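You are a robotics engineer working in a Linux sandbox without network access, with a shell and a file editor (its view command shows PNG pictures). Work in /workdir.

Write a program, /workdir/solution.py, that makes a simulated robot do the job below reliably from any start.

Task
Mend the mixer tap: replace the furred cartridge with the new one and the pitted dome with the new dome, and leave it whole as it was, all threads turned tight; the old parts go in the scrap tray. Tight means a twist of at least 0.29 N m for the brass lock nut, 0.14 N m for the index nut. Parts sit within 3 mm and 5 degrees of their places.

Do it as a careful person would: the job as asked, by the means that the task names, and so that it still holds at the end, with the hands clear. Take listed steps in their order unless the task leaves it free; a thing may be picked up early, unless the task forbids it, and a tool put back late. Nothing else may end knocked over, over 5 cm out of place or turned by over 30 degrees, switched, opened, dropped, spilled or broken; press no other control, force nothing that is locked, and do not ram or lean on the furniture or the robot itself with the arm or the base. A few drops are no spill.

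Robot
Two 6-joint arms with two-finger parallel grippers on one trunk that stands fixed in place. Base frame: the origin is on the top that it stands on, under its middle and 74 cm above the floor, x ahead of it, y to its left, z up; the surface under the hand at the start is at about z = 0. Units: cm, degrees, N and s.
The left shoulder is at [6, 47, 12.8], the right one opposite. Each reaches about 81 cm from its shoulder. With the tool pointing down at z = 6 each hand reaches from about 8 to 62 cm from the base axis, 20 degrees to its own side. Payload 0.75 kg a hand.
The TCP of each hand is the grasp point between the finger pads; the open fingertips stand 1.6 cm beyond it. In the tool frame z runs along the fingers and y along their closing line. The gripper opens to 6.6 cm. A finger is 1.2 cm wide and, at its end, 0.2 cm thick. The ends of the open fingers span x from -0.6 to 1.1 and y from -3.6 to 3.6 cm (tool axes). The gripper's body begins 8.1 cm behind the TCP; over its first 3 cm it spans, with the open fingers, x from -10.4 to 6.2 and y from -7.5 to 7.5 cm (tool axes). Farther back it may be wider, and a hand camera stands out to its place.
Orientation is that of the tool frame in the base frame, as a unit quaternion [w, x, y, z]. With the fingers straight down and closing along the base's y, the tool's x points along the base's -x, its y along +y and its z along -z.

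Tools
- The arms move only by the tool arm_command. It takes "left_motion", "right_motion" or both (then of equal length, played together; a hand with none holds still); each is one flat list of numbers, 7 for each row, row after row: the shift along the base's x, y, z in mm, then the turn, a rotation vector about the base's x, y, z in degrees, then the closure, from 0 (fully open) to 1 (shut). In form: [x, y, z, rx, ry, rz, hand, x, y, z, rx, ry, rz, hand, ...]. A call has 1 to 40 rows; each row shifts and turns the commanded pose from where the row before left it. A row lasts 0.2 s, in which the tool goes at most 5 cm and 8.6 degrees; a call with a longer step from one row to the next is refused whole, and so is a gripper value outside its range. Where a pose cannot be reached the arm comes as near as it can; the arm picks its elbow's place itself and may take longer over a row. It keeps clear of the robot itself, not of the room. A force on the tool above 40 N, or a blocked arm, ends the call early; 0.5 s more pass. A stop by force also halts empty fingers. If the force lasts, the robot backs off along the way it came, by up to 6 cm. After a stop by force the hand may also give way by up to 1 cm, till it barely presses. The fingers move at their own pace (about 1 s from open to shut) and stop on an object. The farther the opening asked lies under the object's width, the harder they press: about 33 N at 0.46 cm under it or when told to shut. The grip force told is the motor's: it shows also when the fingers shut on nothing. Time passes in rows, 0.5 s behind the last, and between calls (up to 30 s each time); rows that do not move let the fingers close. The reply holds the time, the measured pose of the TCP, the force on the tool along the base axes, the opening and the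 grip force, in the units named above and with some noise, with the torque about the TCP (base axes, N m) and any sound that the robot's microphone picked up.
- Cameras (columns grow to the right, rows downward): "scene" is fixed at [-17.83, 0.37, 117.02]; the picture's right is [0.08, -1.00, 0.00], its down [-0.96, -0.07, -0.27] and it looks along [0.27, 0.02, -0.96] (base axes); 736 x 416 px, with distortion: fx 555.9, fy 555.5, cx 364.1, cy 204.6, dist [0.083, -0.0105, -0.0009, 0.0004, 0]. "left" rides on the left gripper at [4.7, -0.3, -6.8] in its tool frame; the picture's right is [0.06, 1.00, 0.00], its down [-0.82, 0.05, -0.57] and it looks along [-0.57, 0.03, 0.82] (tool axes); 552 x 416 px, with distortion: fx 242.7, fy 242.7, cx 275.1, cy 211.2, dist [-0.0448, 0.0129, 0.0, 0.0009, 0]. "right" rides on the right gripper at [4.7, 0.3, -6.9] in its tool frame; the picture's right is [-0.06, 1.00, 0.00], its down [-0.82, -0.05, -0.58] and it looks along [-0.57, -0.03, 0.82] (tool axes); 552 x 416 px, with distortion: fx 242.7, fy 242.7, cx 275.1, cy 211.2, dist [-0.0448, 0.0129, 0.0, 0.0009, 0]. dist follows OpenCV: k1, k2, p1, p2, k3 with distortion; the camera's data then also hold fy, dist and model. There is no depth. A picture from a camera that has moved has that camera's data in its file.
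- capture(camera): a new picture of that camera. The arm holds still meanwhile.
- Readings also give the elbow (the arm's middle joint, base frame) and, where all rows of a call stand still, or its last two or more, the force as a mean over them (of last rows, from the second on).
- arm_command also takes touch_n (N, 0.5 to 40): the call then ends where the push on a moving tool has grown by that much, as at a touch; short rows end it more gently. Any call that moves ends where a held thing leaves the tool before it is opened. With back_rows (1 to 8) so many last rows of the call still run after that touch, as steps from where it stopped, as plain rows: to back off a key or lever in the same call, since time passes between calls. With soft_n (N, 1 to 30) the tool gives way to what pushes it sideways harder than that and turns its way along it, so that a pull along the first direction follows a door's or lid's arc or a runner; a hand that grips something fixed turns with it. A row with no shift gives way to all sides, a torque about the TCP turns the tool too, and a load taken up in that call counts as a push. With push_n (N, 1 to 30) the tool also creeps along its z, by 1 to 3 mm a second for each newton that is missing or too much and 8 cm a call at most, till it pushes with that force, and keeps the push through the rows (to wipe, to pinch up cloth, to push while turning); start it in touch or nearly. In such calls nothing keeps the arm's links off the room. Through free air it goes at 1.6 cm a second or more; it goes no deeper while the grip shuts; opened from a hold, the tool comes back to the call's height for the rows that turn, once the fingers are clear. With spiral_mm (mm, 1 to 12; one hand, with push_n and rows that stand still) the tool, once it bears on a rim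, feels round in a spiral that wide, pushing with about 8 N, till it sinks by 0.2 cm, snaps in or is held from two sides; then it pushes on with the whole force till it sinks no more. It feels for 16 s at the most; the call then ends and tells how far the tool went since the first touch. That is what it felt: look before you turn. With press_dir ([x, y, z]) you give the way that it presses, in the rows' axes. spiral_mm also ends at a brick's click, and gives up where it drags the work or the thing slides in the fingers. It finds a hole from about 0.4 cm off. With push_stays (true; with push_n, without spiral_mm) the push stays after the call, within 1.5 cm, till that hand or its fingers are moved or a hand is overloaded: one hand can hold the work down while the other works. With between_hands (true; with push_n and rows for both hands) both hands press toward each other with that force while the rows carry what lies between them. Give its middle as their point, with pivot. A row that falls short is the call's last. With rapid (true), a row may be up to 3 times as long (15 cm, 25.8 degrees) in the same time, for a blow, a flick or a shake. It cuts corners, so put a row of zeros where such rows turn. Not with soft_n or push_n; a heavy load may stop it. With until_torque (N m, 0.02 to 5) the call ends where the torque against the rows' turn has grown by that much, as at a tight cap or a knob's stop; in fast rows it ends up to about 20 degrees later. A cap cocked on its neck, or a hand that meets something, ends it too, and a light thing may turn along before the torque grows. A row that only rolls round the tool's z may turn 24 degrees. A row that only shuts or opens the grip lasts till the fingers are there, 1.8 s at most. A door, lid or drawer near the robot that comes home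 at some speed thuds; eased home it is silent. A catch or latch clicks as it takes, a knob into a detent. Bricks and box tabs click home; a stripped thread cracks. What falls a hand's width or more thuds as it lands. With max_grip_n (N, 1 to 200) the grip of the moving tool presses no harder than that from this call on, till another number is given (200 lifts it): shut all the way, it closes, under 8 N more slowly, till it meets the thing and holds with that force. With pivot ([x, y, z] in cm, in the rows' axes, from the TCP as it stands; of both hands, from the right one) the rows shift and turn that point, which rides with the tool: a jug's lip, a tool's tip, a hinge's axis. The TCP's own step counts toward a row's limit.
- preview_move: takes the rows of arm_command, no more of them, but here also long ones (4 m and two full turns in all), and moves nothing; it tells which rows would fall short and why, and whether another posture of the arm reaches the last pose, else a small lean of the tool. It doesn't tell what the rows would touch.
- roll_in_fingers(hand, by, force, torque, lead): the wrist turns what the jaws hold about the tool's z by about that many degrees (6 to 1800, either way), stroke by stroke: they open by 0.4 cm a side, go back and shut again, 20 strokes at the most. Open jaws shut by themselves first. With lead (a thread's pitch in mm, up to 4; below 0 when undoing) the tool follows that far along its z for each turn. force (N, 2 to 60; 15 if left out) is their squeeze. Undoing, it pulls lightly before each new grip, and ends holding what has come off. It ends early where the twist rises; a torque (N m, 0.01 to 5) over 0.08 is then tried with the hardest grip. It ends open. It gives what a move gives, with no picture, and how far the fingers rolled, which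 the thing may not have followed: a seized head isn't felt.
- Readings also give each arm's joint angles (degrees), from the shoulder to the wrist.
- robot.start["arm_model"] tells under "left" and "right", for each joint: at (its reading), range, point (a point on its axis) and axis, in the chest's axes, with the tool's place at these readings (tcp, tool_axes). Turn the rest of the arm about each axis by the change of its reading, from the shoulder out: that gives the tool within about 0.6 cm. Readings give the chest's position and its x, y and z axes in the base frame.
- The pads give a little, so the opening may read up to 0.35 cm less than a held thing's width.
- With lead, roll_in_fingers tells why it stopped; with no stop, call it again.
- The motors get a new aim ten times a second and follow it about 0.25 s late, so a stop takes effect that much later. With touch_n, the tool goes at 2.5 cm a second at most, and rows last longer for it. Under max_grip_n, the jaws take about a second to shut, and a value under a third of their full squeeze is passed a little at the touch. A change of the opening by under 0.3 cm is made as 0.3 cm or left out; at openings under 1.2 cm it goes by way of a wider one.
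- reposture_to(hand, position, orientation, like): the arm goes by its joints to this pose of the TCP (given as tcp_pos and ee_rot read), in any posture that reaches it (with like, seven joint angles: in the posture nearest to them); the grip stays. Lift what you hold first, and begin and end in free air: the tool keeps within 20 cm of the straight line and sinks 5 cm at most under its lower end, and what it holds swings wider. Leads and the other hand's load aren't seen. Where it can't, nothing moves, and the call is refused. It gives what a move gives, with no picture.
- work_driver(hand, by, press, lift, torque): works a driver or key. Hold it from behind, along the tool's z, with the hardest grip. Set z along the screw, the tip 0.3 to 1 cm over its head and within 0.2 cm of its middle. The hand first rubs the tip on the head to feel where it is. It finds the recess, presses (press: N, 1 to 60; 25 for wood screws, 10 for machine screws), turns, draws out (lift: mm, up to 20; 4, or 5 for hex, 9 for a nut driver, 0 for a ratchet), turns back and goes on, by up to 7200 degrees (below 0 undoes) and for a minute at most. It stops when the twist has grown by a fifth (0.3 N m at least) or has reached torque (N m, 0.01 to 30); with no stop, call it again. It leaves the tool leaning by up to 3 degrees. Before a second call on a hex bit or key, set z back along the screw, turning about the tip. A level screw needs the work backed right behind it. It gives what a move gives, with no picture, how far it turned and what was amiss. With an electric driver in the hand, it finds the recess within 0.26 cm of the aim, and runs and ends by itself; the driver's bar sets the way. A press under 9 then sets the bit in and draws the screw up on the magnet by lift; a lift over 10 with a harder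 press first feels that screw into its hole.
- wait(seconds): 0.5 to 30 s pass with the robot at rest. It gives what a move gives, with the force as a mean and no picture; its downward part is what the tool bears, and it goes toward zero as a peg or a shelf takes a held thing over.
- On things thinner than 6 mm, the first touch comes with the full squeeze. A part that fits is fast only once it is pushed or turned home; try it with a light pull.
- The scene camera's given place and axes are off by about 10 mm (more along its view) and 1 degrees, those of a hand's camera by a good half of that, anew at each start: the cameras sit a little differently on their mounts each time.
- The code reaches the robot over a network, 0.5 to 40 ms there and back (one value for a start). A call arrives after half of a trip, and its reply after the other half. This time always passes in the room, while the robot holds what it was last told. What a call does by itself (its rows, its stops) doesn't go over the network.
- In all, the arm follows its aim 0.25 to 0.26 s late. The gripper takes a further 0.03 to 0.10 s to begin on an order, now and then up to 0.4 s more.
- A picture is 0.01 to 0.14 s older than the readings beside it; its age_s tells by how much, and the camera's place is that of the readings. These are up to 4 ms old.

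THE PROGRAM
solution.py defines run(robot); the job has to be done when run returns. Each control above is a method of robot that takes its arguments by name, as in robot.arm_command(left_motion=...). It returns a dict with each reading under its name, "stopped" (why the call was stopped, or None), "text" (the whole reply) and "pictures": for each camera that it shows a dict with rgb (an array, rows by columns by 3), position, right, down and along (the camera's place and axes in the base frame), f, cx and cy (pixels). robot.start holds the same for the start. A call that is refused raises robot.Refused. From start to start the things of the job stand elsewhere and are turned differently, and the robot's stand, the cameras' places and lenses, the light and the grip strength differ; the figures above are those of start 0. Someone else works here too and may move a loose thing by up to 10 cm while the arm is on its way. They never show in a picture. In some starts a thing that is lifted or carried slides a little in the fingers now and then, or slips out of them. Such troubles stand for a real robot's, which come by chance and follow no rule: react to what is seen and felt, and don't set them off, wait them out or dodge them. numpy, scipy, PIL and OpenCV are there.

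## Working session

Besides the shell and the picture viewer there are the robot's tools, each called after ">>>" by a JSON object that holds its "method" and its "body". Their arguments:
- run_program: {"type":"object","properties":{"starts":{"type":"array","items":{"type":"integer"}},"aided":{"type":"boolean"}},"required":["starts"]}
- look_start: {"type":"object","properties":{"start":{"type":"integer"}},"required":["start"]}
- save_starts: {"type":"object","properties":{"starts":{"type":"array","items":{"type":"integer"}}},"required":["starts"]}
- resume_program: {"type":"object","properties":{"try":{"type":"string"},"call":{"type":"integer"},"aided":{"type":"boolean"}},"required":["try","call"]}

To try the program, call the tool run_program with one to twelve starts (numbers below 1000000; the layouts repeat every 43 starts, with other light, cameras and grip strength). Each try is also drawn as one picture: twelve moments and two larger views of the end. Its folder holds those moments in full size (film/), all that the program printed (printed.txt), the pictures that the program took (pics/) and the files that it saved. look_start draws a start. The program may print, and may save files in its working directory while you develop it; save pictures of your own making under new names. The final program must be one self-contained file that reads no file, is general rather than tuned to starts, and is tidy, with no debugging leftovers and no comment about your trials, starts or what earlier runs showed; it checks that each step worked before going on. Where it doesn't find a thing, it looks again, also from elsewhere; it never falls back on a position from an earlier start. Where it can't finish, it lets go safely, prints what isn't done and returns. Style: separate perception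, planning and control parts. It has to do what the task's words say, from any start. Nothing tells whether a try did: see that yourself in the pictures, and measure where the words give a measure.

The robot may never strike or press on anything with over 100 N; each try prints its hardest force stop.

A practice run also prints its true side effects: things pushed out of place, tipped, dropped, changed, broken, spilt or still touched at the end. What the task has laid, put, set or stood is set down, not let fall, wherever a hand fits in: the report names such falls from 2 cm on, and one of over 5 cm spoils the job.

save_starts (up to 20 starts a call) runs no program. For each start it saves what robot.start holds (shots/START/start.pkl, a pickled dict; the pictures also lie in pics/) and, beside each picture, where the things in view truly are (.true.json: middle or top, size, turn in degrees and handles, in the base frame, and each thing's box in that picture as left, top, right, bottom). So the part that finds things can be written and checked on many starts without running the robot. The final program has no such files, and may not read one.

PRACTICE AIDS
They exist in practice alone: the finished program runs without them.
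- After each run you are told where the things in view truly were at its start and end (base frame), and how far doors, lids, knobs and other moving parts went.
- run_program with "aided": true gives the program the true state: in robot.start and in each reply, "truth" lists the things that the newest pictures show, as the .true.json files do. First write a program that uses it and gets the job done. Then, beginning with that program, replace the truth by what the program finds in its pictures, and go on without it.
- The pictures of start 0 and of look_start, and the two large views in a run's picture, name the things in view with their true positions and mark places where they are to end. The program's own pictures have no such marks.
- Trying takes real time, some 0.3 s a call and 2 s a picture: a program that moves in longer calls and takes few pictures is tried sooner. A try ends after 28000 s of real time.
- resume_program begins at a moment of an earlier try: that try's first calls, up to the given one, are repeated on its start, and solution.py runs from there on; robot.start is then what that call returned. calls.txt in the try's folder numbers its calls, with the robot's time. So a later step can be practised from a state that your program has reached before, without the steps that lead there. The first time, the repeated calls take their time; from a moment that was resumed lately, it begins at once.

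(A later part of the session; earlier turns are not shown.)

```bash
cd /workdir/dev && cat p2_plan.py; cat G L dev.sh mk.sh; sed -n 120,175p ../runs/033_start1/steps.txt | cut -c1-200
```

```text
# ======================================================================================
# Planning
# ======================================================================================

Grasp = namedtuple("Grasp", "pose room cost")


def column(centre, radius, top, bottom=0.0):
    """Points on the wall of an upright cylinder."""
    ring = np.array([level(a) for a in np.arange(0, 360, min(60.0, 40.0 / radius))]) * radius
    return np.vstack([ring + at_height(centre, z) for z in np.arange(top, bottom, -1.0)])


def slab(pose, xs, ys, top):
    """Points that fill the upper part of a block."""
    sides = [np.linspace(low, high, int(high - low) + 2) for low, high in (xs, ys)]
    return pose.to_world(list(itertools.product(*sides, np.arange(top, max(0, top - 4), -1.5))))


def surface(shape, pose):
    bars = [np.linspace(first, last, 10) for first, last in shape.bars]
    walls = [column((0, 0), r, z, z - 0.1) for r, z, _ in shape.walls[::3]]
    return pose.to_world(np.vstack([ring[::3] for ring, _, _ in shape.rings] + walls + bars))


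class Bench:
    """What is known of the work place: the tap, the parts, and where the top is bare."""

    TALL, LOW = 29.0, 3.0

    def __init__(self):
        self.tap, self.tray, self.lever_heading = None, None, None
        self.mounted = [OLD_CARTRIDGE, LOCK_NUT, OLD_DOME, LEVER, INDEX_NUT]
        self.loose = {}
        self.cells = np.stack(np.meshgrid(np.arange(-14.0, 80), np.arange(-72.0, 48), [0.0], indexing="ij"), -1)[:, :, 0]
        self.seen, self.bare, self.white = (np.zeros(self.cells.shape[:2], bool) for _ in range(3))
        self.taken_spots = []

    def note(self, view):
        near = np.linalg.norm(self.cells - view.camera.p, axis=2) < 3.2 * view.camera.p[2]
        self.seen |= near & (view.sees(self.cells) > 0.9)
        self.bare |= near & (view.shows("wood", self.cells) > 0.6)
        self.white |= near & (view.shows("white", self.cells) > 0.5)

    def seat(self, part, axis=None):
        return standing(at_height(self.tap.p if axis is None else axis, part.seat), self.lever_heading)

    @property
    def top(self):
        return max([TAP_BODY.height] + [part.seat + part.shape.height + (1.0 if part is LEVER else 0) for part in self.mounted])

    def fixtures(self):
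        spout = self.tap @ standing((0, 0, 0), SPOUT_HEADING)
        pole = [column(MAST_PLACE - [0.36 * (z - 8), 0, 0], 2.3, z, z - 1) for z in range(11, 50)]
        return np.vstack([
            slab(self.tap, BOARD_HALF[0] * np.array([-1, 1]), BOARD_HALF[1] * np.array([-1, 1]), BOARD_HEIGHT),
            slab(self.tap, (4.5, 12), (-4.5, 4.5), 1.5), slab(spout, (0, 12.3), (-1.7, 1.7), 11.0), surface(TAP_BODY, self.tap),
            column(MAST_PLACE, 5.1, 4.2), column(MAST_PLACE, 4.4, 6.5, 4), column(MAST_PLACE, 3.3, 10.5, 6), *pole])

    def things(self, without=None):
        points = [self.fixtures()]
        points += [surface(part.shape, self.seat(part)) for part in self.mounted if part is not without]
        points += [surface(part.shape, pose) for part, pose in self.loose.items() if part is not without]
        if self.tray is not None:
            side = np.linspace(-TRAY_HALF, TRAY_HALF, 18)
            points += [(self.tray @ standing((0, 0, 0), yaw)).to_world([(TRAY_HALF, y, TRAY_RIM) for y in side])
                       for yaw in (0, 90, 180, 270)]
        return np.vstack(points)

    def clutter(self):
        """Points on whatever else covers the top: large white things count as tall, the rest as low."""
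        known = cKDTree(self.things()[:, :2]).query(self.cells[..., :2])[0] < 2.2
        if self.tray is not None:
            known |= np.abs(self.tray.to_local(self.cells)).max(2) < TRAY_HALF
        covered = (self.seen & ~self.bare & ~known).astype(np.uint8)
        white = cv2.morphologyEx(covered * self.white, cv2.MORPH_CLOSE, np.ones((5, 5), np.uint8))
        tall = cv2.morphologyEx(white, cv2.MORPH_OPEN, np.ones((7, 7), np.uint8))
        rim = (tall > 0) & (cv2.erode(tall, None, borderValue=1) == 0)
        low = cv2.morphologyEx(covered, cv2.MORPH_OPEN, np.ones((2, 2), np.uint8))
        return np.vstack([self.cells[low > 0] + UP * self.LOW, self.cells[::2, ::2][tall[::2, ::2] > 0] + UP * self.TALL,
                          *[self.cells[rim] + UP * z for z in np.arange(self.TALL, 2, -2.0)]])

    def obstacles(self, without=None):
        return np.vstack([self.things(without), self.clutter()]) if self.tap else np.zeros((0, 3))

    def in_tray(self, point, margin=0.0):
        return self.tray is not None and np.abs(self.tray.to_local(point)[:2]).max() < TRAY_HALF - margin

    def parking_spot(self, part, shoulder):
        """A roomy bare spot within easy reach, as the pose that the part is to have there."""
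        points = np.vstack([self.obstacles(part), self.cells[~self.bare], *self.taken_spots])
        heights = np.minimum(points[:, 2], 12.0)
        trees = [(cKDTree(points[heights >= z][:, :2]), 0.3 * z) for z in (0, 4, 10)]
        spots = self.cells[self.bare]
        reach = np.linalg.norm((spots - shoulder)[:, :2], axis=1)
        spots = spots[(reach > 25) & (reach < 45) & (spots[:, 0] > shoulder[0])]
        if self.tray is not None:
            spots = spots[np.abs(self.tray.to_local(spots)).max(1) > TRAY_HALF]
        options = []
        for turned in (0, 40, -40, 80, -80) if len(part.shape.bars) else (0,):
            yaws = np.arctan2(*(spots - shoulder).T[1::-1]) + np.radians(turned)
            ends = spots + np.c_[np.cos(yaws), np.sin(yaws), 0 * yaws] * (6.0 if len(part.shape.bars) else 0.0)
            room = np.min([tree.query(places[:, :2])[0] - extra for tree, extra in trees for places in (spots, ends)], 0)
            merit = np.minimum(room, 9.0) - 0.06 * np.linalg.norm(spots - self.tap.p, axis=1) - 0.005 * abs(turned)
            options += [(merit[k], room[k], spots[k], np.degrees(yaws[k])) for k in np.argsort(merit)[-1:]]
        _, room, spot, yaw = max(options, key=lambda option: option[0], default=(0, 0, None, 0))
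        return standing(spot, yaw) if room > part.shape.radius + 1.5 else None

    def tray_spot(self, part):
        """The corner of the tray that is farthest from what lies in it."""
        inset = TRAY_HALF - part.shape.radius - 1.3
        corners = self.tray.to_world([(x, y, TRAY_FLOOR) for x in (inset, -inset) for y in (inset, -inset)])
        others = [pose.p for other, pose in self.loose.items() if other is not part and self.in_tray(pose.p)]
        others = others + self.taken_spots or [self.tap.p]
        return standing(max(corners, key=lambda corner: min(np.linalg.norm(corner - other) for other in others)))


def clearance(model, q, opening, obstacles):
    """The least distance from the hand and the arm at these joint readings to the obstacles."""
    tool, joints, _ = model.chain.links(q + model.offsets)
    half = opening / 2
    boxes = np.array([[-0.6, 1.1, half, half + 0.6, 0.6, 1.6], [-1.1, 1.4, half, half + 1.3, -1.0, 0.6],
                      [-1.9, 2.0, half, half + 2.3, -3.2, -1.0], [-2.9, 2.9, half, half + 2.7, -7.8, -3.2],
                      [-2.5, 2.5, 0, 7.6, -11.0, -7.7], [3.0, 6.3, 0, 1.4, -10.5, -7.0],
                      [-11.5, -3.0, 0, 2.7, -14.5, -9.3], [-3.6, 3.6, 0, 3.6, -24.0, -8.5]])
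    local = tool.to_local(obstacles)
    local = local[np.abs(local + [0, 0, 10]).max(1) < 18]
    local[:, 1] = np.abs(local[:, 1])
    outside = np.maximum(boxes[:, None, 0::2] - local, local - boxes[:, None, 1::2])
    room = (np.linalg.norm(np.maximum(outside, 0), axis=2) + np.minimum(outside.max(2), 0)).min(initial=10.0)
    high = obstacles[obstacles[:, 2] > 8]
    for first, last in ((joints[1], joints[2]), (joints[2], joints[4])):
        share = np.clip((high - first) @ (last - first) / np.sum((last - first) ** 2), 0, 1)
        room = min(room, np.linalg.norm(high - first - share[:, None] * (last - first), axis=1).min(initial=14.0) - 4.0)
    return room


def choose_grasp(model, obstacles, point, opening, yaws, pitches, lift_to):
    """The roomiest, plainest pose of the hand at `point` from which it can rise to the height `lift_to`."""
    outward = heading(point - model.chain.shoulder)
    options = sorted((0.025 * abs(pitch) + 0.002 * abs(wrap(yaw - outward)), yaw, pitch) for yaw in yaws for pitch in pitches)
    best = None
    for fuss, yaw, pitch in options:
        if best and best.cost < fuss - 2.5:
            break
        pose = hand_pose(point, yaw, pitch)
        q = model.joints_for(pose)
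        if q is None or abs(q[5]) > 165 or model.joints_for(hand_pose(at_height(point, lift_to), yaw, pitch)) is None:
            continue
        room = clearance(model, q, opening, obstacles)
        cost = fuss - min(room, 2.5) + 2 * max(0.0, 1.2 - room)
        if best is None or cost < best.cost:
            best = Grasp(pose, room, cost)
    return best


def viewpoint(model, obstacles, target, yaw, height, aside):
    """A free pose at this height or above whose camera sees `target` over the fingers, `aside` cm off the middle."""
    sides = sorted({aside, -aside}, key=lambda side: np.linalg.norm(target + level(yaw + 90) * side - model.chain.shoulder))
    for extra, pitch, side in itertools.product((0, 5, 10), range(0, 46, 5), sides):
        pose = hand_pose(at_height(target, height + extra), yaw, pitch)
        camera = (pose @ model.mount()).p
        ahead = (camera[2] - target[2]) * np.tan(np.radians(pitch + 13)) - (pose.p - camera) @ level(yaw)
        pose = pose.shifted(level(yaw + 90) * side - level(yaw) * ahead)
        q = model.joints_for(pose)
        if q is not None and np.linalg.norm((pose.p - model.chain.shoulder)[:2]) > 14 \
                and clearance(model, q, MAX_OPENING, obstacles) > 2:
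            return pose
    return None


def survey_poses(model):
    """High poses whose pictures cover the top around the arm: first the far part, then the near one."""
    shoulder = at_height(model.chain.shoulder, 0)
    inward = -np.sign(shoulder[1])
    stations = [(30, 30, 35), (30, 60, 35), (30, 90, 35), (30, 95, 0), (30, 60, 0), (18, 70, 0), (18, 25, 0),
                (30, 25, 0), (30, -10, 0)]
    return [hand_pose(shoulder + level(inward * swing) * reach + UP * 35, inward * swing, pitch)
            for reach, swing, pitch in stations]


def rest_pose(model):
    return hand_pose(at_height(model.chain.shoulder, 36) + level(0) * 24, 0)


def route(model, q, goal, height, opening, obstacles):
    """The two poses above the start and the goal between which the hand crosses, as low as is safe."""
    start, best = model.tool(q), (-np.inf, None)
    for extra in (0, 4, 8, 12):
        z = max(height + extra, min(start.p[2], 36.0), goal.p[2])
        vias = [model.reaching(Pose(at_height(pose.p, z), pose.R)) for pose in (start, goal)]
        path = model.line(model.joints_for(vias[0]), vias[1], 2.5) if all(vias) else None
        if path is not None:
            room = min(clearance(model, joints, opening, obstacles) for joints in path) if len(obstacles) else 10.0
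            if room > best[0] + 0.3:
                best = (room, vias)
            if room > 1.2:
                break
    return best[1]
#!/bin/bash
# G n pattern : grep the last n logs
for d in $(ls -d /workdir/runs/* | tail -$1); do echo "== $(basename $d)"; grep -E "$2" $d/log.txt | cut -c1-${3:-260}; done
#!/bin/bash
d=$(ls -d /workdir/runs/* | tail -1); echo $d; cat $d/log.txt
#!/bin/bash
cd /workdir/dev; cat p0_geometry.py p1_see.py p2_plan.py p3_arm.py p4_hand.py p5_job.py x_dev.py > ../solution.py; [ -n "$1" ] && echo "$1" >> ../solution.py; python3 -m py_compile ../solution.py; python3 -m pyflakes ../solution.py 2>/dev/null | head
#!/bin/bash
cd /workdir/dev; cat "$@" > ../solution.py; python3 -m py_compile ../solution.py
141 r detach/unscrew/roll/roll [24.3  -0.16 22.08] j6 25 F [ -4.1 -10.8 -21.5] tw -0.11 w 2.30 lag [-0.03 -3.15 -1.1  -0.07 -0.47 -0.78]
142 r detach/unscrew/roll/roll [24.28 -0.17 22.1 ] j6 -22 F [-2.4 -3.  -8. ] tw -0.11 w 2.30 lag [-0.08 -3.16 -1.03  0.01 -0.56 -0.78]
143 r detach/unscrew/roll/roll [24.26 -0.17 22.12] j6 -69 F [ 4.2 12.9 -0.6] tw -0.08 w 2.30 lag [-0.11 -3.13 -1.05  0.04 -0.55 -0.68]
144 r detach/unscrew/roll/roll [24.25 -0.19 22.14] j6 -115 F [1.6 4.7 0.3] tw -0.07 w 2.30 lag [-0.11 -3.07 -1.12  0.04 -0.55 -0.98]
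145 r fetch/detach/unscrew/press [24.24 -0.19 22.14] j6 -116 F [ 0.4  1.5 -3.7] tw -0.10 w 2.30 lag [-0.12 -2.69 -2.38  0.03  0.33 -0.69]
146 r unscrew/_grip_again/release/relax [24.24 -0.2  22.14] j6 -116 F [0.8 1.2 0.3] tw 0.01 w 2.30 lag [ 0.02 -1.06 -0.88 -0.12  0.26  0.07]
147 r _grip_again/release/open/rest [24.28 -0.27 22.22] j6 -116 F [-2.7 -8.6 -6. ] tw 0.03 w 3.38 lag [ 0.02 -1.1  -0.64  0.08 -0.07  0.07]
148 r unscrew/_grip_again/roll/roll [24.22 -0.15 22.59] j6 118 F [2.4 3.2 2.7] tw 0.03 w 3.38 lag [ 0.02 -1.12  0.11 -0.22 -0.29  0.67]
149 r settle/settle/glide/travel [24.24 -0.24 21.87] j6 119 F [ 4.4 12.5  4.9] tw 0.06 w 3.38 lag [-0.3  -2.19  0.36  0.17 -0.43  0.04]
150 r settle/settle/nudge/travel [24.33 -0.31 21.85] j6 119 F [ 0.6  2.6 -1.7] tw 0.03 w 3.38 lag [-0.18 -2.09  0.15 -0.31 -0.42  0.04]
151 r settle/settle/nudge/travel [24.26 -0.25 21.85] j6 119 F [ 0.5  1.9 -1.4] tw -0.02 w 3.38 lag [-0.17 -2.08  0.14  0.06 -0.56  0.04]
152 r unscrew/_grip_again/shut_on/close [24.27 -0.2  21.87] j6 119 F [0.8 2.7 0.1] tw 0.10 w 2.30 lag [-0.1  -2.08  0.17 -0.15 -0.44  0.04]
153 r unscrew/rises/slide/lean [24.28 -0.21 21.89] j6 119 F [ -5.7 -14.7  -3.7] tw 0.01 w 2.30 lag [-0.   -0.65 -1.51 -0.1   0.1  -0.15]
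154 r unscrew/rises/slide/lean [24.28 -0.2  21.9 ] j6 119 F [-1.5 -3.4 -5.8] tw 0.02 w 2.30 lag [ 0.03 -2.83 -1.2  -0.08 -0.3  -0.15]
155 r unscrew/rises/slide/lean [24.28 -0.2  21.9 ] j6 119 F [ 1.8  6.6 -6.2] tw 0.01 w 2.30 lag [ 0.03 -3.1  -1.18 -0.08 -0.74 -0.15]
156 r unscrew/rises/slide/lean [24.28 -0.2  21.9 ] j6 119 F [ 1.7  7.1 -2.8] tw -0.02 w 2.30 lag [ 0.02 -3.34 -1.25 -0.07 -0.74 -0.15]
157 r unscrew/rises/slide/lean [24.28 -0.21 21.9 ] j6 119 F [ -3.3  -9.1 -17.6] tw 0.05 w 2.30 lag [-0.01 -3.59 -1.61  0.02 -0.75 -0.15]
158 r detach/unscrew/roll/roll [24.27 -0.21 21.92] j6 73 F [-0.6  0.7 -5.3] tw -0.08 w 2.30 lag [-0.02 -3.57 -1.6   0.02 -0.76 -0.75]
159 r detach/unscrew/roll/roll [24.28 -0.22 21.94] j6 26 F [ -3.2  -8.2 -14.3] tw -0.06 w 2.30 lag [-0.01 -3.55 -1.6   0.02 -0.77 -0.85]
160 r detach/unscrew/roll/roll [24.28 -0.22 21.98] j6 -21 F [ -1.4  -7.4 -12.3] tw -0.05 w 2.30 lag [-0.01 -3.57 -1.49  0.02 -0.85 -1.05]
161 r detach/unscrew/roll/roll [24.28 -0.21 21.99] j6 -68 F [ 0.2  3.  -4.7] tw -0.07 w 2.30 lag [-0.04 -3.54 -1.51  0.11 -0.79 -0.85]
162 r detach/unscrew/roll/roll [24.28 -0.2  22.  ] j6 -115 F [ -3.4  -5.6 -11.5] tw -0.10 w 2.30 lag [-0.05 -3.54 -1.5   0.11 -0.77 -0.95]
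163 r fetch/detach/unscrew/press [24.28 -0.17 22.28] j6 -116 F [ -5.6 -16.5 -27.8] tw -0.05 w 2.35 lag [-0.06 -3.2  -2.13  0.11 -0.24 -0.24]
164 r unscrew/rises/slide/lean [24.3  -0.17 22.38] j6 -116 F [ -6.2 -18.6  -8.2] tw 0.04 w 2.30 lag [ 0.   -1.36 -0.09 -0.1  -1.07 -0.16]
165 r unscrew/rises/slide/lean [24.3  -0.17 22.38] j6 -116 F [ 1.9  3.3 -3.5] tw 0.05 w 2.30 lag [ 0.05 -3.05  0.73 -0.08 -1.12 -0.16]
166 r unscrew/rises/slide/lean [24.29 -0.16 22.39] j6 -116 F [ 1.8  3.  -5.2] tw 0.04 w 2.30 lag [-0.04 -3.26  0.49  0.13 -1.04 -0.16]
167 r unscrew/rises/slide/lean [24.29 -0.17 22.39] j6 -116 F [ 0.3  0.8 -9.7] tw -0.08 w 2.30 lag [-0.27 -3.47  0.24  0.3  -0.95 -0.16]
168 r unscrew/rises/slide/lean [24.29 -0.17 22.39] j6 -116 F [ 5.5 14.4 -3.1] tw -0.08 w 2.30 lag [-0.27 -3.38 -0.54  0.31 -0.41 -0.16]
169 r unscrew/rises/slide/lean [24.3  -0.19 22.53] j6 -116 F [ -4.9 -11.3 -28.3] tw -0.09 w 2.31 lag [-0.21 -3.65 -1.85  0.23 -0.22 -0.16]
170 r unscrew/rises/slide/lean [24.29 -0.19 22.88] j6 -116 F [ -4.2 -10.9 -29.7] tw -0.03 w 2.24 lag [-0.06 -3.68 -1.74  0.14 -0.22 -0.15]
171 r unscrew/rises/slide/lean [24.35 -0.29 25.15] j6 -116 F [1.2 3.4 2.1] tw 0.05 w 0.00 lag [-0.   -2.23 -0.33  0.3  -0.33 -0.14]
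172 r persist/free_hand/release/relax [24.33 -0.29 25.83] j6 -116 F [ 0.1 -0.3 -1.8] tw 0.01 w 0.00 lag [ 0.   -1.3   0.91 -0.2  -0.91 -0.17]
173 r free_hand/release/open/rest [24.39 -0.09 25.84] j6 -116 F [ 4.5 12.7  4.6] tw -0.03 w 4.00 lag [-0.01 -1.31  0.91 -0.21 -0.31 -0.17]
174 r persist/free_hand/go/anchor [24.39 -0.07 25.83] j6 -116 F [ 0.2  0.  -1.8] tw 0.00 w 4.00 lag [-0.03 -1.28 -0.49 -0.   -0.05 -0.03]
175 r detach/grip_on_tap/open/rest [24.39 -0.07 25.83] j6 -116 F [ 0.1  0.  -1.7] tw -0.03 w 4.00 lag [-0.03 -1.28 -0.49 -0.   -0.05 -0.03]
176 r grip_on_tap/go/glide/travel [24.26 -0.29 26.16] j6 119 F [ -3.5 -10.2  -5.3] tw 0.09 w 4.00 lag [ 0.29 -0.45 -0.8   0.06 -0.14  0.46]
177 r grip_on_tap/go/glide/travel [24.25 -0.3  24.6 ] j6 119 F [ 5.8 14.1  5.1] tw 0.05 w 4.00 lag [ 0.26 -1.72 -0.02  0.09 -0.4   0.33]
178 r see_on_tap/look/picture/rest [24.25 -0.29 24.56] j6 119 F [ 5.3 14.   7. ] tw 0.03 w 4.00 lag [ 0.26 -1.61 -0.3   0.09 -0.18  0.33]
180 r settle/settle/glide/travel [24.25 -0.29 25.27] j6 119 F [ -4.5 -12.4  -6.6] tw -0.09 w 4.00 lag [ 0.29 -0.02 -1.78 -0.    0.26 -0.39]
181 r settle/settle/nudge/travel [24.34  0.01 25.31] j6 119 F [ -4.2 -11.8  -5.7] tw -0.07 w 4.00 lag [ 0.27 -0.02 -1.71 -0.01  0.22 -0.19]
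182 r settle/settle/nudge/travel [24.35  0.03 25.32] j6 119 F [ 0.3 -0.2  0.2] tw -0.03 w 4.00 lag [ 0.27 -0.07 -1.59 -0.01  0.76 -0.19]
183 r settle/settle/nudge/travel [24.26 -0.12 25.3 ] j6 119 F [-2.1 -4.9 -1.7] tw -0.08 w 4.00 lag [ 0.27 -0.08 -1.6  -0.11  0.75 -0.19]
184 r grip_on_tap/_come_down_and_shut/slide/lean [24.27 -0.27 24.35] j6 119 F [ 5.  14.3  6.8] tw 0.04 w 4.00 lag [ 0.1  -1.5  -0.87 -0.15  0.42  0.57]
185 r grip_on_tap/_come_down_and_shut/slide/lean [24.31 -0.21 23.65] j6 119 F [ 4.7 14.1  6.1] tw 0.04 w 4.00 lag [ 0.1  -2.    0.26 -0.08 -0.34  0.57]
186 r grip_on_tap/_come_down_and_shut/slide/lean [24.29 -0.23 22.92] j6 119 F [ 5.2 13.7  4.7] tw 0.10 w 4.00 lag [ 0.14 -2.28  0.69 -0.08 -0.83  0.57]
187 r grip_on_tap/_come_down_and_shut/slide/lean [24.28 -0.27 22.2 ] j6 119 F [2.4 8.7 3.4] tw 0.07 w 4.00 lag [ 0.11 -1.54 -0.6  -0.08  0.16  0.37]
188 r grip_on_tap/_come_down_and_shut/slide/lean [24.35 -0.16 21.43] j6 119 F [-0.9 -1.5  0.9] tw 0.04 w 4.00 lag [ 0.11 -0.85  0.56  0.02 -0.64  0.02]
189 r settle/settle/glide/travel [24.28 -0.18 21.53] j6 119 F [ 5.2 13.4  4.9] tw -0.03 w 4.00 lag [ 0.11 -2.14  0.31 -0.05 -0.47  0.02]
190 r grip_on_tap/_come_down_and_shut/shut_on/close [24.28 -0.2  21.52] j6 119 F [ 5.4 14.9  4.8] tw -0.04 w 2.28 lag [ 0.13 -1.95 -0.04 -0.04 -0.21  0.02]
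191 r unscrew/rises/slide/lean [24.29 -0.2  21.52] j6 119 F [ -6.5 -13.7 -15.3] tw 0.03 w 2.28 lag [-0.01 -0.9  -2.19 -0.07  0.75 -0.01]
192 r detach/unscrew/roll/roll [24.3  -0.19 21.54] j6 73 F [-3.4 -7.1 -9. ] tw -0.08 w 2.28 lag [-0.01 -1.41 -1.28 -0.07 -0.04 -0.91]
193 r detach/unscrew/roll/roll [24.3  -0.19 21.56] j6 26 F [-3.3 -6.4 -8.4] tw -0.03 w 2.26 lag [-0.01 -1.44 -1.18 -0.07 -0.12 -0.61]
194 r detach/unscrew/roll/roll [24.3  -0.21 21.58] j6 -21 F [-2.7 -5.8 -6.9] tw -0.09 w 2.26 lag [-0.03 -1.41 -1.19  0.02 -0.15 -0.91]
195 r detach/unscrew/roll/roll [24.31 -0.2  21.61] j6 -68 F [-3.7 -4.8 -7.5] tw -0.07 w 2.26 lag [-0.06 -1.44 -1.08  0.11 -0.21 -0.71]
196 r detach/unscrew/roll/roll [24.33 -0.17 21.62] j6 -115 F [1.6 4.5 2. ] tw -0.13 w 2.24 lag [-0.09 -1.44 -1.07  0.2  -0.11 -0.61]
197 r fetch/detach/unscrew/press [24.34 -0.17 21.63] j6 -116 F [ -6.2 -15.7 -17.5] tw -0.04 w 2.24 lag [-0.04 -1.48 -1.57  0.11  0.16 -0.21]
```

```bash
cd /workdir/dev && for s in 1 4 8 13 19 23 27 30 42; do echo "== $s"; awk '/> install new cartridge/,/> install lock nut/' ../runs/033_start$s/log.txt | grep -E "plan_pick|slide|TEXT|TROUBLE|see_on_tap" | cut -c1-210 | tail -7; done
```

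```text
== 1
 546   plan_pick right new cartridge [31.02 12.29 -0.13]/0 -> [31.02 12.29  5.37]/y60/t30 room 0.6
 546   plan_pick left new cartridge [31.02 12.29 -0.13]/0 -> [31.02 12.29  5.37]/y-75/t0 room 2.6
 592   plan_pick left new cartridge [30.65 12.41 -0.08]/0 -> [30.65 12.41  5.42]/y-75/t0 room 2.8
 606    slide [30.58 12.45  5.5 ]/y-75/t0 4.00 -> 0.01 p [30.6  12.48  5.5 ] F [ 1.1 -1.8  2.3]
 629    slide [24.25 -0.2  18.61]/y-60/t2 6.00 -> 0.29 p [24.26 -0.17 18.91] F [ 4.2 -9.5  9.1]
 651    slide [24.25 -0.2  15.61]/y-60/t2 27.00 -> 0.49 p [24.18 -0.16 16.1 ] F [ 0.3 -0.4 35. ]
 657    see_on_tap new cartridge 1.50 -> [24.15 -0.08 10.76]/120 s0.68 TRUE [24.1 -0.1 10.6] tilt 2 err [-0.12  0.1   0.16]
== 4
 539   plan_pick right new cartridge [ 51.11 -23.49  -0.08]/-0 -> [ 51.11 -23.49   5.42]/y30/t0 room 8.1
 552    slide [ 51.   -23.43   5.26]/y30/t0 4.00 -> -0.40 p [ 50.68 -23.62   4.86] F [-6.7 -3.2  0.5]
 584    slide [28.92 -5.15 18.34]/y60/t0 6.00 -> 0.39 p [28.92 -5.15 18.73] F [ 0.1  2.5 10.7]
 605    slide [28.92 -5.15 15.34]/y60/t0 27.00 -> 0.49 p [28.84 -5.11 15.83] F [-0.9  0.7 33.3]
 611    see_on_tap new cartridge 1.50 -> [28.84 -5.19 10.65]/120 s0.73 TRUE [29.  -5.  10.6] tilt 0 err [-0.06  0.01  0.05]
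== 8
 521   plan_pick right new cartridge [ 27.78 -16.19  -0.07]/0 -> [ 27.78 -16.19   5.43]/y90/t10 room 2.5
 534    slide [ 27.9  -16.41   5.58]/y90/t10 4.00 -> -0.02 p [ 27.88 -16.49   5.56] F [0.7 1.4 1.8]
 556    slide [23.88 -4.76 18.48]/y60/t10 6.00 -> 0.31 p [23.96 -4.77 18.79] F [0.9 2.2 9.5]
 577    slide [23.88 -4.76 15.48]/y60/t10 27.00 -> 0.43 p [23.98 -4.95 15.91] F [ 5.3  6.5 30.7]
 583    see_on_tap new cartridge 1.50 -> [23.84 -4.95 10.53]/120 s0.67 TRUE [23.9 -5.1 10.6] tilt 0 err [ 0.08 -0.01 -0.07]
== 13
 957    !! TROUBLE in lower_onto_tap the new cartridge doesn't go onto the tap p [34.41 -4.43 18.98] w 3.37
 974     slide [22.44 18.91  3.13]/y-60/t28 3.00 -> 1.02 p [22.45 18.88  4.15] F [-3.   3.   7.9]
 987   plan_pick right new cartridge [21.78 18.97 -0.11]/0 -> [21.78 18.97  5.39]/y90/t40 room 2.7
1000    slide [21.79 18.83  5.35]/y90/t40 4.00 -> -0.01 p [21.88 18.81  5.35] F [0.2 1.2 3.1]
1024    slide [34.16 -3.79 18.52]/y15/t40 6.00 -> 0.33 p [34.11 -3.81 18.85] F [ 0.2  1.6 11.7]
1045    slide [34.16 -3.79 15.52]/y15/t40 27.00 -> 0.51 p [34.1  -4.02 16.03] F [ 5.5  9.  35.4]
1051    see_on_tap new cartridge 1.50 -> [34.1  -3.9  10.52]/122 s0.54 TRUE [33.9 -5.1 10.6] tilt 2 err [ 0.09  0.01 -0.08]
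== 19
 543   plan_pick right new cartridge [  9.75 -11.11  -0.09]/0 -> [  9.75 -11.11   5.41]/y90/t0 room 5.5
 556    slide [  9.74 -11.25   5.48]/y90/t0 4.00 -> -0.03 p [  9.72 -11.22   5.45] F [-0.7  0.4  2.8]
 577    slide [23.98  0.59 18.53]/y75/t1 6.00 -> 0.30 p [23.97  0.61 18.84] F [ 1.9  4.8 13.9]
 599    slide [23.98  0.59 15.53]/y75/t1 27.00 -> 0.52 p [23.97  0.55 16.06] F [ 2.1  3.7 36.4]
 605    see_on_tap new cartridge 1.50 -> [23.93  0.44 10.73]/121 s0.75 TRUE [24.   0.1 10.6] tilt 1 err [-0.02 -0.14  0.13]
== 23
 492   plan_pick right new cartridge [30.   -5.57  0.01]/-0 -> [30.   -5.57  5.51]/y60/t0 room 2.4
 507    slide [30.08 -5.78  5.66]/y60/t0 4.00 -> -0.12 p [30.15 -5.76  5.54] F [0.2 0.7 2.5]
 536    slide [18.93  0.73 18.4 ]/y75/t1 6.00 -> 0.04 p [18.97  0.73 18.44] F [ 0.5 -2.   6.7]
 557    slide [18.93  0.73 15.4 ]/y75/t1 27.00 -> 0.50 p [19.06  0.64 15.9 ] F [-0.5 -3.6 32.8]
 563    see_on_tap new cartridge 1.50 -> [18.97  0.71 10.7 ]/121 s0.71 TRUE [19.   0.1 10.6] tilt 0 err [ 0.02 -0.15  0.1 ]
== 27
 476   plan_pick right new cartridge [ 9.44 -1.55 -0.03]/-0 -> [ 9.44 -1.55  5.47]/y30/t0 room 1.3
 490    slide [ 9.36 -1.74  5.6 ]/y30/t0 4.00 -> -0.09 p [ 9.41 -1.76  5.51] F [ 0.5 -2.4  1.4]
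 513    slide [19.07 -5.06 18.51]/y75/t1 6.00 -> 0.42 p [19.07 -5.07 18.94] F [1.1 3.2 9.9]
 536    slide [19.07 -5.06 15.51]/y75/t1 27.00 -> 0.53 p [19.05 -5.12 16.04] F [-0.6 -0.6 34.7]
 542    see_on_tap new cartridge 1.50 -> [19.04 -5.14 10.66]/120 s0.74 TRUE [19.  -5.  10.6] tilt 0 err [-0.02 -0.04  0.06]
== 30
 497   plan_pick right new cartridge [ 19.85 -14.23  -0.06]/-0 -> [ 19.85 -14.23   5.44]/y60/t10 room 1.4
 508    slide [ 19.79 -14.3    5.45]/y60/t10 4.00 -> -0.07 p [ 19.72 -14.31   5.38] F [0.2 1.6 3.6]
 535    slide [23.94 -4.98 18.45]/y60/t10 6.00 -> -0.04 p [23.93 -5.04 18.4 ] F [ 1.9  1.7 10.4]
 558    slide [23.94 -4.98 15.45]/y60/t10 27.00 -> 0.46 p [23.88 -5.05 15.91] F [ 2.7  5.3 30.5]
 564    see_on_tap new cartridge 1.50 -> [23.87 -5.08 10.58]/120 s0.69 TRUE [24.  -5.1 10.6] tilt 0 err [-0.07 -0.01 -0.02]
== 42
 508   plan_pick right new cartridge [11.74  0.81 -0.06]/0 -> [11.74  0.81  5.44]/y15/t10 room 0.6
 508   plan_pick left new cartridge [11.74  0.81 -0.06]/0 -> [11.74  0.81  5.44]/y15/t10 room 0.6
 519    slide [11.67  0.61  5.53]/y15/t10 4.00 -> 0.02 p [11.72  0.64  5.55] F [-0.2 -0.1  3.1]
 546    slide [18.89  0.28 18.54]/y75/t9 6.00 -> 0.40 p [18.93  0.2  18.94] F [ 3.1  3.1 13.8]
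 570    slide [18.89  0.28 15.54]/y75/t9 27.00 -> 0.52 p [18.88  0.08 16.06] F [ 2.3  7.7 30.6]
 576    see_on_tap new cartridge 1.50 -> [18.82  0.12 10.59]/121 s0.69 TRUE [19.  -0.1 10.6] tilt 0 err [-0.03 -0.04 -0.01]
```

```bash
cd /workdir/dev && for s in 4 8 42; do echo "== $s"; a=$(grep -n "> install new cartridge" ../runs/033_start$s/log.txt | head -1 | cut -d: -f2 | awk '{print $1}'); grep "mount/lower_onto_tap/slide" ../runs/033_start$s/steps.txt | head -26 | cut -d' ' -f1,4- | cut -c1-130; done; grep -h TEXT ../runs/033_start*/log.txt | cut -c5- | sed 's/^ *//' | cut -c1-100 | sort | uniq -c | sort -rn | head -20
```

```text
== 4
579 [28.94 -5.18 19.49] j6 2 F [3.1 4.9 2.2] tw 0.05 w 3.33 lag [ 0.22 -1.24 -0.1  -0.24  0.09  0.21]
580 [29.01 -5.08 19.37] j6 2 F [4.  5.5 2.6] tw 0.03 w 3.33 lag [ 0.22 -1.46  0.12 -0.23 -0.19  0.2 ]
581 [28.98 -5.07 19.  ] j6 2 F [4.1 7.8 4.5] tw 0.02 w 3.33 lag [ 0.22 -1.5  -0.2  -0.24  0.14  0.2 ]
582 [28.9  -5.15 18.84] j6 2 F [5.6 9.7 1.2] tw 0.10 w 3.33 lag [-0.06 -2.03 -0.04  0.15 -0.35  0.21]
583 [28.91 -5.15 18.74] j6 2 F [2.6 5.3 1.8] tw 0.08 w 3.33 lag [-0.42 -1.17 -0.13  0.29 -0.2   0.21]
584 [28.92 -5.15 18.73] j6 2 F [ 0.1  2.5 10.7] tw 0.03 w 3.33 lag [-0.32 -0.08  0.14  0.08 -0.28  0.31]
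585 [28.92 -5.15 18.73] j6 2 F [-3.1 -3.7  7. ] tw 0.12 w 3.33 lag [-0.16 -0.22  0.28  0.08 -0.59  0.46]
586 [28.91 -5.15 18.73] j6 2 F [-1.1 -3.7  9.3] tw 0.11 w 3.33 lag [-0.16  0.04  0.43  0.08 -0.6   0.46]
587 [28.91 -5.15 18.73] j6 2 F [-3.1 -5.1 10.7] tw 0.11 w 3.33 lag [-0.18  0.34  0.5   0.07 -0.52  0.36]
588 [28.9  -5.16 18.72] j6 2 F [ 0.8  2.8 17.3] tw 0.10 w 3.33 lag [-0.18  0.84  0.25  0.07 -0.11  0.21]
589 [28.9  -5.15 18.69] j6 2 F [ 0.7 -0.1 15.4] tw 0.08 w 3.33 lag [-0.19  0.98  0.32  0.07  0.17  0.21]
590 [28.87 -5.13 18.39] j6 2 F [-1.1 -0.8 14.5] tw 0.07 w 3.33 lag [-0.24  0.86  0.73  0.06 -0.13  0.11]
591 [28.87 -5.1  18.02] j6 2 F [ 0.9  4.4 18.1] tw -0.09 w 3.33 lag [-0.28  0.74  0.77 -0.04 -0.42 -0.23]
592 [28.86 -5.11 18.  ] j6 2 F [-0.3  3.2 20.1] tw -0.08 w 3.33 lag [-0.25  0.96  0.96 -0.04 -0.61 -0.23]
593 [28.87 -5.12 17.77] j6 2 F [ 1.1  3.  19.9] tw -0.03 w 3.33 lag [-0.25  1.23  0.66 -0.04 -0.16 -0.23]
594 [28.85 -5.07 17.48] j6 2 F [-1.5 -0.6 17.4] tw -0.04 w 3.33 lag [-0.27  1.11  0.87 -0.06 -0.29 -0.23]
595 [28.88 -5.12 17.38] j6 2 F [-0.1  1.3 19.4] tw -0.09 w 3.33 lag [-0.29  1.1   1.26 -0.04 -0.77 -0.13]
596 [28.87 -5.09 17.1 ] j6 2 F [-1.  -0.9 18.9] tw 0.05 w 3.33 lag [-0.23  1.25  1.06 -0.04 -0.42  0.2 ]
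597 [28.85 -5.11 16.75] j6 2 F [-0.6  3.  19.5] tw 0.04 w 3.33 lag [-0.28  1.29  0.9  -0.05 -0.32  0.2 ]
598 [28.87 -5.1  16.51] j6 2 F [ 0.7  1.9 19.4] tw 0.07 w 3.33 lag [-0.28  1.23  1.1  -0.04 -0.52  0.2 ]
599 [28.86 -5.09 16.34] j6 2 F [-1.   0.2 20.4] tw 0.05 w 3.33 lag [-0.28  1.22  1.37 -0.05 -0.76  0.2 ]
600 [28.83 -5.1  15.88] j6 2 F [ 0.5  1.7 19.5] tw 0.07 w 3.33 lag [-0.32  1.33  0.88 -0.06 -0.21  0.2 ]
601 [28.83 -5.11 15.84] j6 2 F [ 0.6  3.2 24.8] tw 0.08 w 3.33 lag [-0.34  1.39  1.29 -0.05 -0.75  0.2 ]
602 [28.82 -5.11 15.83] j6 2 F [-2.1 -2.7 23.6] tw 0.01 w 3.33 lag [-0.34  1.74  1.28 -0.06 -0.6   0.2 ]
603 [28.82 -5.12 15.83] j6 2 F [-0.3  0.  28.2] tw 0.01 w 3.33 lag [-0.35  2.08  1.29 -0.06 -0.47  0.2 ]
604 [28.81 -5.12 15.83] j6 2 F [-1.9 -2.4 28. ] tw -0.01 w 3.33 lag [-0.35  2.34  1.44 -0.06 -0.44  0.2 ]
== 8
548 [23.84 -4.78 19.58] j6 10 F [1.3 4.4 2. ] tw -0.04 w 3.34 lag [-0.18 -0.99 -0.36 -0.09 -0.04 -0.02]
549 [23.86 -4.78 19.39] j6 10 F [0.8 1.3 2.5] tw 0.10 w 3.34 lag [-0.12 -0.6  -0.34 -0.15 -0.1   0.31]
550 [23.88 -4.78 19.2 ] j6 10 F [0.1 2.5 1.4] tw -0.07 w 3.34 lag [-0.05 -0.59 -0.41 -0.13 -0.05 -0.14]
551 [23.83 -4.77 19.03] j6 10 F [0.6 0.3 0.9] tw -0.00 w 3.34 lag [-0.04 -0.45 -0.5  -0.14  0.01 -0.12]
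552 [23.87 -4.74 19.03] j6 10 F [0.  0.3 3.2] tw 0.01 w 3.34 lag [-0.15 -0.38 -0.33 -0.17 -0.06 -0.09]
553 [23.96 -4.77 18.8 ] j6 10 F [-0.1 -0.1  2. ] tw 0.01 w 3.34 lag [ 0.04 -0.4  -0.38 -0.13  0.16 -0.09]
554 [23.95 -4.76 18.79] j6 10 F [1.8 2.4 6.6] tw -0.06 w 3.34 lag [ 0.26 -0.7  -0.06 -0.01 -0.19 -0.05]
555 [23.96 -4.76 18.8 ] j6 10 F [1.2 0.9 8.8] tw 0.05 w 3.34 lag [ 0.18 -0.21  0.08  0.07 -0.07 -0.05]
556 [23.96 -4.77 18.79] j6 10 F [0.9 2.2 9.5] tw -0.08 w 3.34 lag [ 0.33  0.01  0.07 -0.09  0.2  -0.05]
557 [23.96 -4.77 18.79] j6 10 F [ 0.  -2.3  4.8] tw -0.08 w 3.34 lag [ 0.27 -0.43 -0.06 -0.02 -0.37 -0.04]
558 [23.96 -4.77 18.79] j6 10 F [0.9 1.  8.9] tw -0.19 w 3.34 lag [ 0.16 -0.19  0.12  0.19 -0.16 -0.04]
559 [23.96 -4.79 18.79] j6 10 F [-0.3 -3.   7.6] tw 0.01 w 3.34 lag [ 0.22  0.25  0.    0.1   0.36 -0.04]
560 [23.96 -4.79 18.79] j6 10 F [ 0.8 -0.1 10.3] tw -0.10 w 3.34 lag [ 0.33  0.45  0.23 -0.05  0.42 -0.04]
561 [23.96 -4.79 18.79] j6 10 F [ 0.2 -2.3 11.3] tw -0.10 w 3.34 lag [ 0.33  0.68  0.44 -0.02  0.65 -0.04]
562 [23.97 -4.77 18.78] j6 10 F [ 1.   1.9 14.6] tw -0.07 w 3.34 lag [ 0.34  0.85  0.71  0.01  0.75 -0.04]
563 [23.93 -4.81 18.63] j6 10 F [ 1.8  2.  14.8] tw -0.04 w 3.34 lag [0.31 0.91 0.9  0.03 0.73 0.07]
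564 [23.93 -4.85 18.53] j6 10 F [ 1.5  2.4 15.7] tw 0.09 w 3.34 lag [0.32 0.95 1.22 0.03 0.44 0.33]
565 [23.92 -4.84 18.41] j6 10 F [ 3.9  5.3 19.9] tw 0.05 w 3.34 lag [0.32 1.11 1.31 0.05 0.61 0.35]
566 [23.94 -4.84 18.15] j6 11 F [ 2.9  2.8 18.6] tw 0.06 w 3.34 lag [0.25 1.14 1.31 0.27 0.83 0.17]
567 [23.95 -4.85 17.96] j6 11 F [ 4.1  5.6 21.2] tw 0.05 w 3.34 lag [ 0.09  1.21  1.42  0.5   0.76 -0.26]
568 [23.95 -4.85 17.94] j6 11 F [ 2.1  4.3 21.7] tw -0.08 w 3.34 lag [ 0.13  1.34  1.74  0.51  0.53 -0.25]
569 [23.95 -4.84 17.7 ] j6 10 F [ 2.6  2.7 20.4] tw 0.03 w 3.34 lag [ 0.13  1.48  1.61  0.54  1.06 -0.15]
570 [23.95 -4.86 17.5 ] j6 10 F [ 3.8  6.  23.4] tw 0.02 w 3.34 lag [0.14 1.55 1.71 0.5  0.97 0.13]
571 [23.95 -4.9  17.22] j6 10 F [ 4.5  7.6 22.2] tw 0.03 w 3.34 lag [0.2  1.71 1.5  0.52 1.28 0.17]
572 [23.96 -4.9  16.96] j6 10 F [ 4.4  6.4 23.1] tw 0.07 w 3.34 lag [0.3  1.79 1.44 0.44 1.37 0.21]
573 [23.96 -4.91 16.74] j6 10 F [ 3.8  6.  23.5] tw 0.13 w 3.34 lag [0.35 1.64 1.84 0.36 0.89 0.25]
== 42
537 [18.98  0.29 19.68] j6 -3 F [0.6 2.  1.5] tw -0.06 w 3.33 lag [ 0.22 -0.81 -0.2   0.14 -0.11 -0.42]
538 [18.86  0.26 19.51] j6 -3 F [0.9 0.6 1.5] tw -0.01 w 3.33 lag [ 0.17 -0.53 -0.27 -0.05 -0.06  0.08]
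539 [18.9   0.24 19.27] j6 -3 F [0.3 0.  1.5] tw 0.05 w 3.33 lag [ 0.23 -0.44 -0.24 -0.05 -0.09  0.46]
540 [18.92  0.22 19.2 ] j6 -3 F [1.8 2.7 2.2] tw 0.09 w 3.33 lag [ 0.19 -0.87  0.03  0.03 -0.46  0.06]
541 [18.93  0.19 18.94] j6 -3 F [1.6 3.5 7.2] tw -0.28 w 3.33 lag [ 0.27 -0.33 -0.21  0.05 -0.06 -0.62]
542 [18.93  0.2  18.94] j6 -3 F [0.4 1.2 6.9] tw -0.25 w 3.33 lag [ 0.32 -0.42  0.22  0.05 -0.57 -0.52]
543 [18.93  0.2  18.95] j6 -3 F [-1.4 -3.7  4.7] tw -0.05 w 3.33 lag [ 0.31  0.06 -0.08  0.05  0.06 -0.32]
544 [18.93  0.2  18.95] j6 -3 F [ 0.1 -3.3  6.1] tw 0.12 w 3.33 lag [ 0.31  0.24 -0.35  0.05  0.23  0.31]
545 [18.94  0.21 18.94] j6 -3 F [-0.7 -5.4  7.5] tw 0.08 w 3.33 lag [0.32 0.29 0.14 0.05 0.17 0.31]
546 [18.93  0.2  18.94] j6 -3 F [ 3.1  3.1 13.8] tw 0.11 w 3.33 lag [0.3  0.47 0.44 0.14 0.22 0.21]
547 [18.94  0.21 18.94] j6 -3 F [-1.  -0.5  5.8] tw -0.15 w 3.33 lag [ 0.22 -0.41  0.03  0.14 -0.55 -0.03]
548 [18.94  0.22 18.93] j6 -3 F [ 0.5  0.9 11.3] tw 0.06 w 3.36 lag [ 0.37 -0.1   0.11 -0.03 -0.26  0.41]
549 [18.92  0.22 18.93] j6 -3 F [1.6 0.4 9.6] tw 0.13 w 3.36 lag [0.32 0.21 0.2  0.08 0.03 0.36]
550 [18.9   0.24 18.83] j6 -3 F [ 1.1 -0.6  9.1] tw 0.02 w 3.36 lag [0.05 0.51 0.11 0.26 0.53 0.21]
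551 [18.91  0.24 18.83] j6 -3 F [ 1.2  2.3 13.2] tw 0.02 w 3.36 lag [-0.01  0.69  0.41  0.26  0.51 -0.13]
552 [18.88  0.18 18.62] j6 -3 F [ 0.6  0.5 12. ] tw 0.07 w 3.36 lag [ 0.    0.96  0.18  0.25  0.91 -0.13]
553 [18.89  0.2  18.54] j6 -3 F [ 0.2  2.  13.8] tw 0.01 w 3.36 lag [-0.02  0.95  0.63  0.25  0.56 -0.14]
554 [18.87  0.2  18.23] j6 -3 F [ 1.2  0.7 14.4] tw -0.06 w 3.36 lag [ 0.02  0.82  0.85  0.13  0.51 -0.14]
555 [18.9   0.23 18.06] j6 -3 F [ 1.8  2.8 16.4] tw -0.05 w 3.36 lag [ 0.16  0.82  1.09 -0.07  0.32 -0.14]
556 [18.89  0.23 17.78] j6 -3 F [ 2.   4.2 16.9] tw -0.07 w 3.36 lag [ 0.27  0.93  0.96 -0.06  0.61  0.06]
557 [18.9   0.2  17.44] j6 -3 F [ 1.3  6.5 16.6] tw 0.01 w 3.36 lag [0.16 1.01 0.76 0.02 0.79 0.45]
558 [18.92  0.19 17.2 ] j6 -3 F [ 1.5  6.  16.8] tw 0.03 w 3.36 lag [0.21 1.01 0.88 0.03 0.61 0.45]
559 [18.91  0.18 16.86] j6 -3 F [ 1.3  6.2 18.1] tw 0.06 w 3.36 lag [0.26 1.15 0.56 0.04 1.02 0.45]
560 [18.89  0.17 16.57] j6 -3 F [ 2.2  6.9 18. ] tw 0.05 w 3.36 lag [0.23 1.17 0.56 0.03 0.94 0.35]
561 [18.9   0.16 16.38] j6 -3 F [ 1.6  4.6 16.4] tw 0.04 w 3.36 lag [0.2  1.24 0.66 0.03 0.84 0.29]
562 [18.88  0.16 16.16] j6 -3 F [ 2.1  4.4 17.7] tw 0.05 w 3.36 lag [0.21 1.14 0.99 0.03 0.55 0.29]
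      9 TEXT arm_command ['heard: snap']
      9 TEXT arm_command ['heard: pop']
      2 TEXT arm_command ['stopped in row 2 (right hand): the held thing left the tool; the commanded pose i
      2 TEXT arm_command ['stopped in row 2 (left hand): the force on the tool passed its limit at 41 N (the
      1 TEXT arm_command ['stopped in row 7 (right hand): the held thing left the tool; the commanded pose i
      1 TEXT arm_command ['stopped in row 2 (left hand): the force on the tool passed its limit at 40 N (the
```

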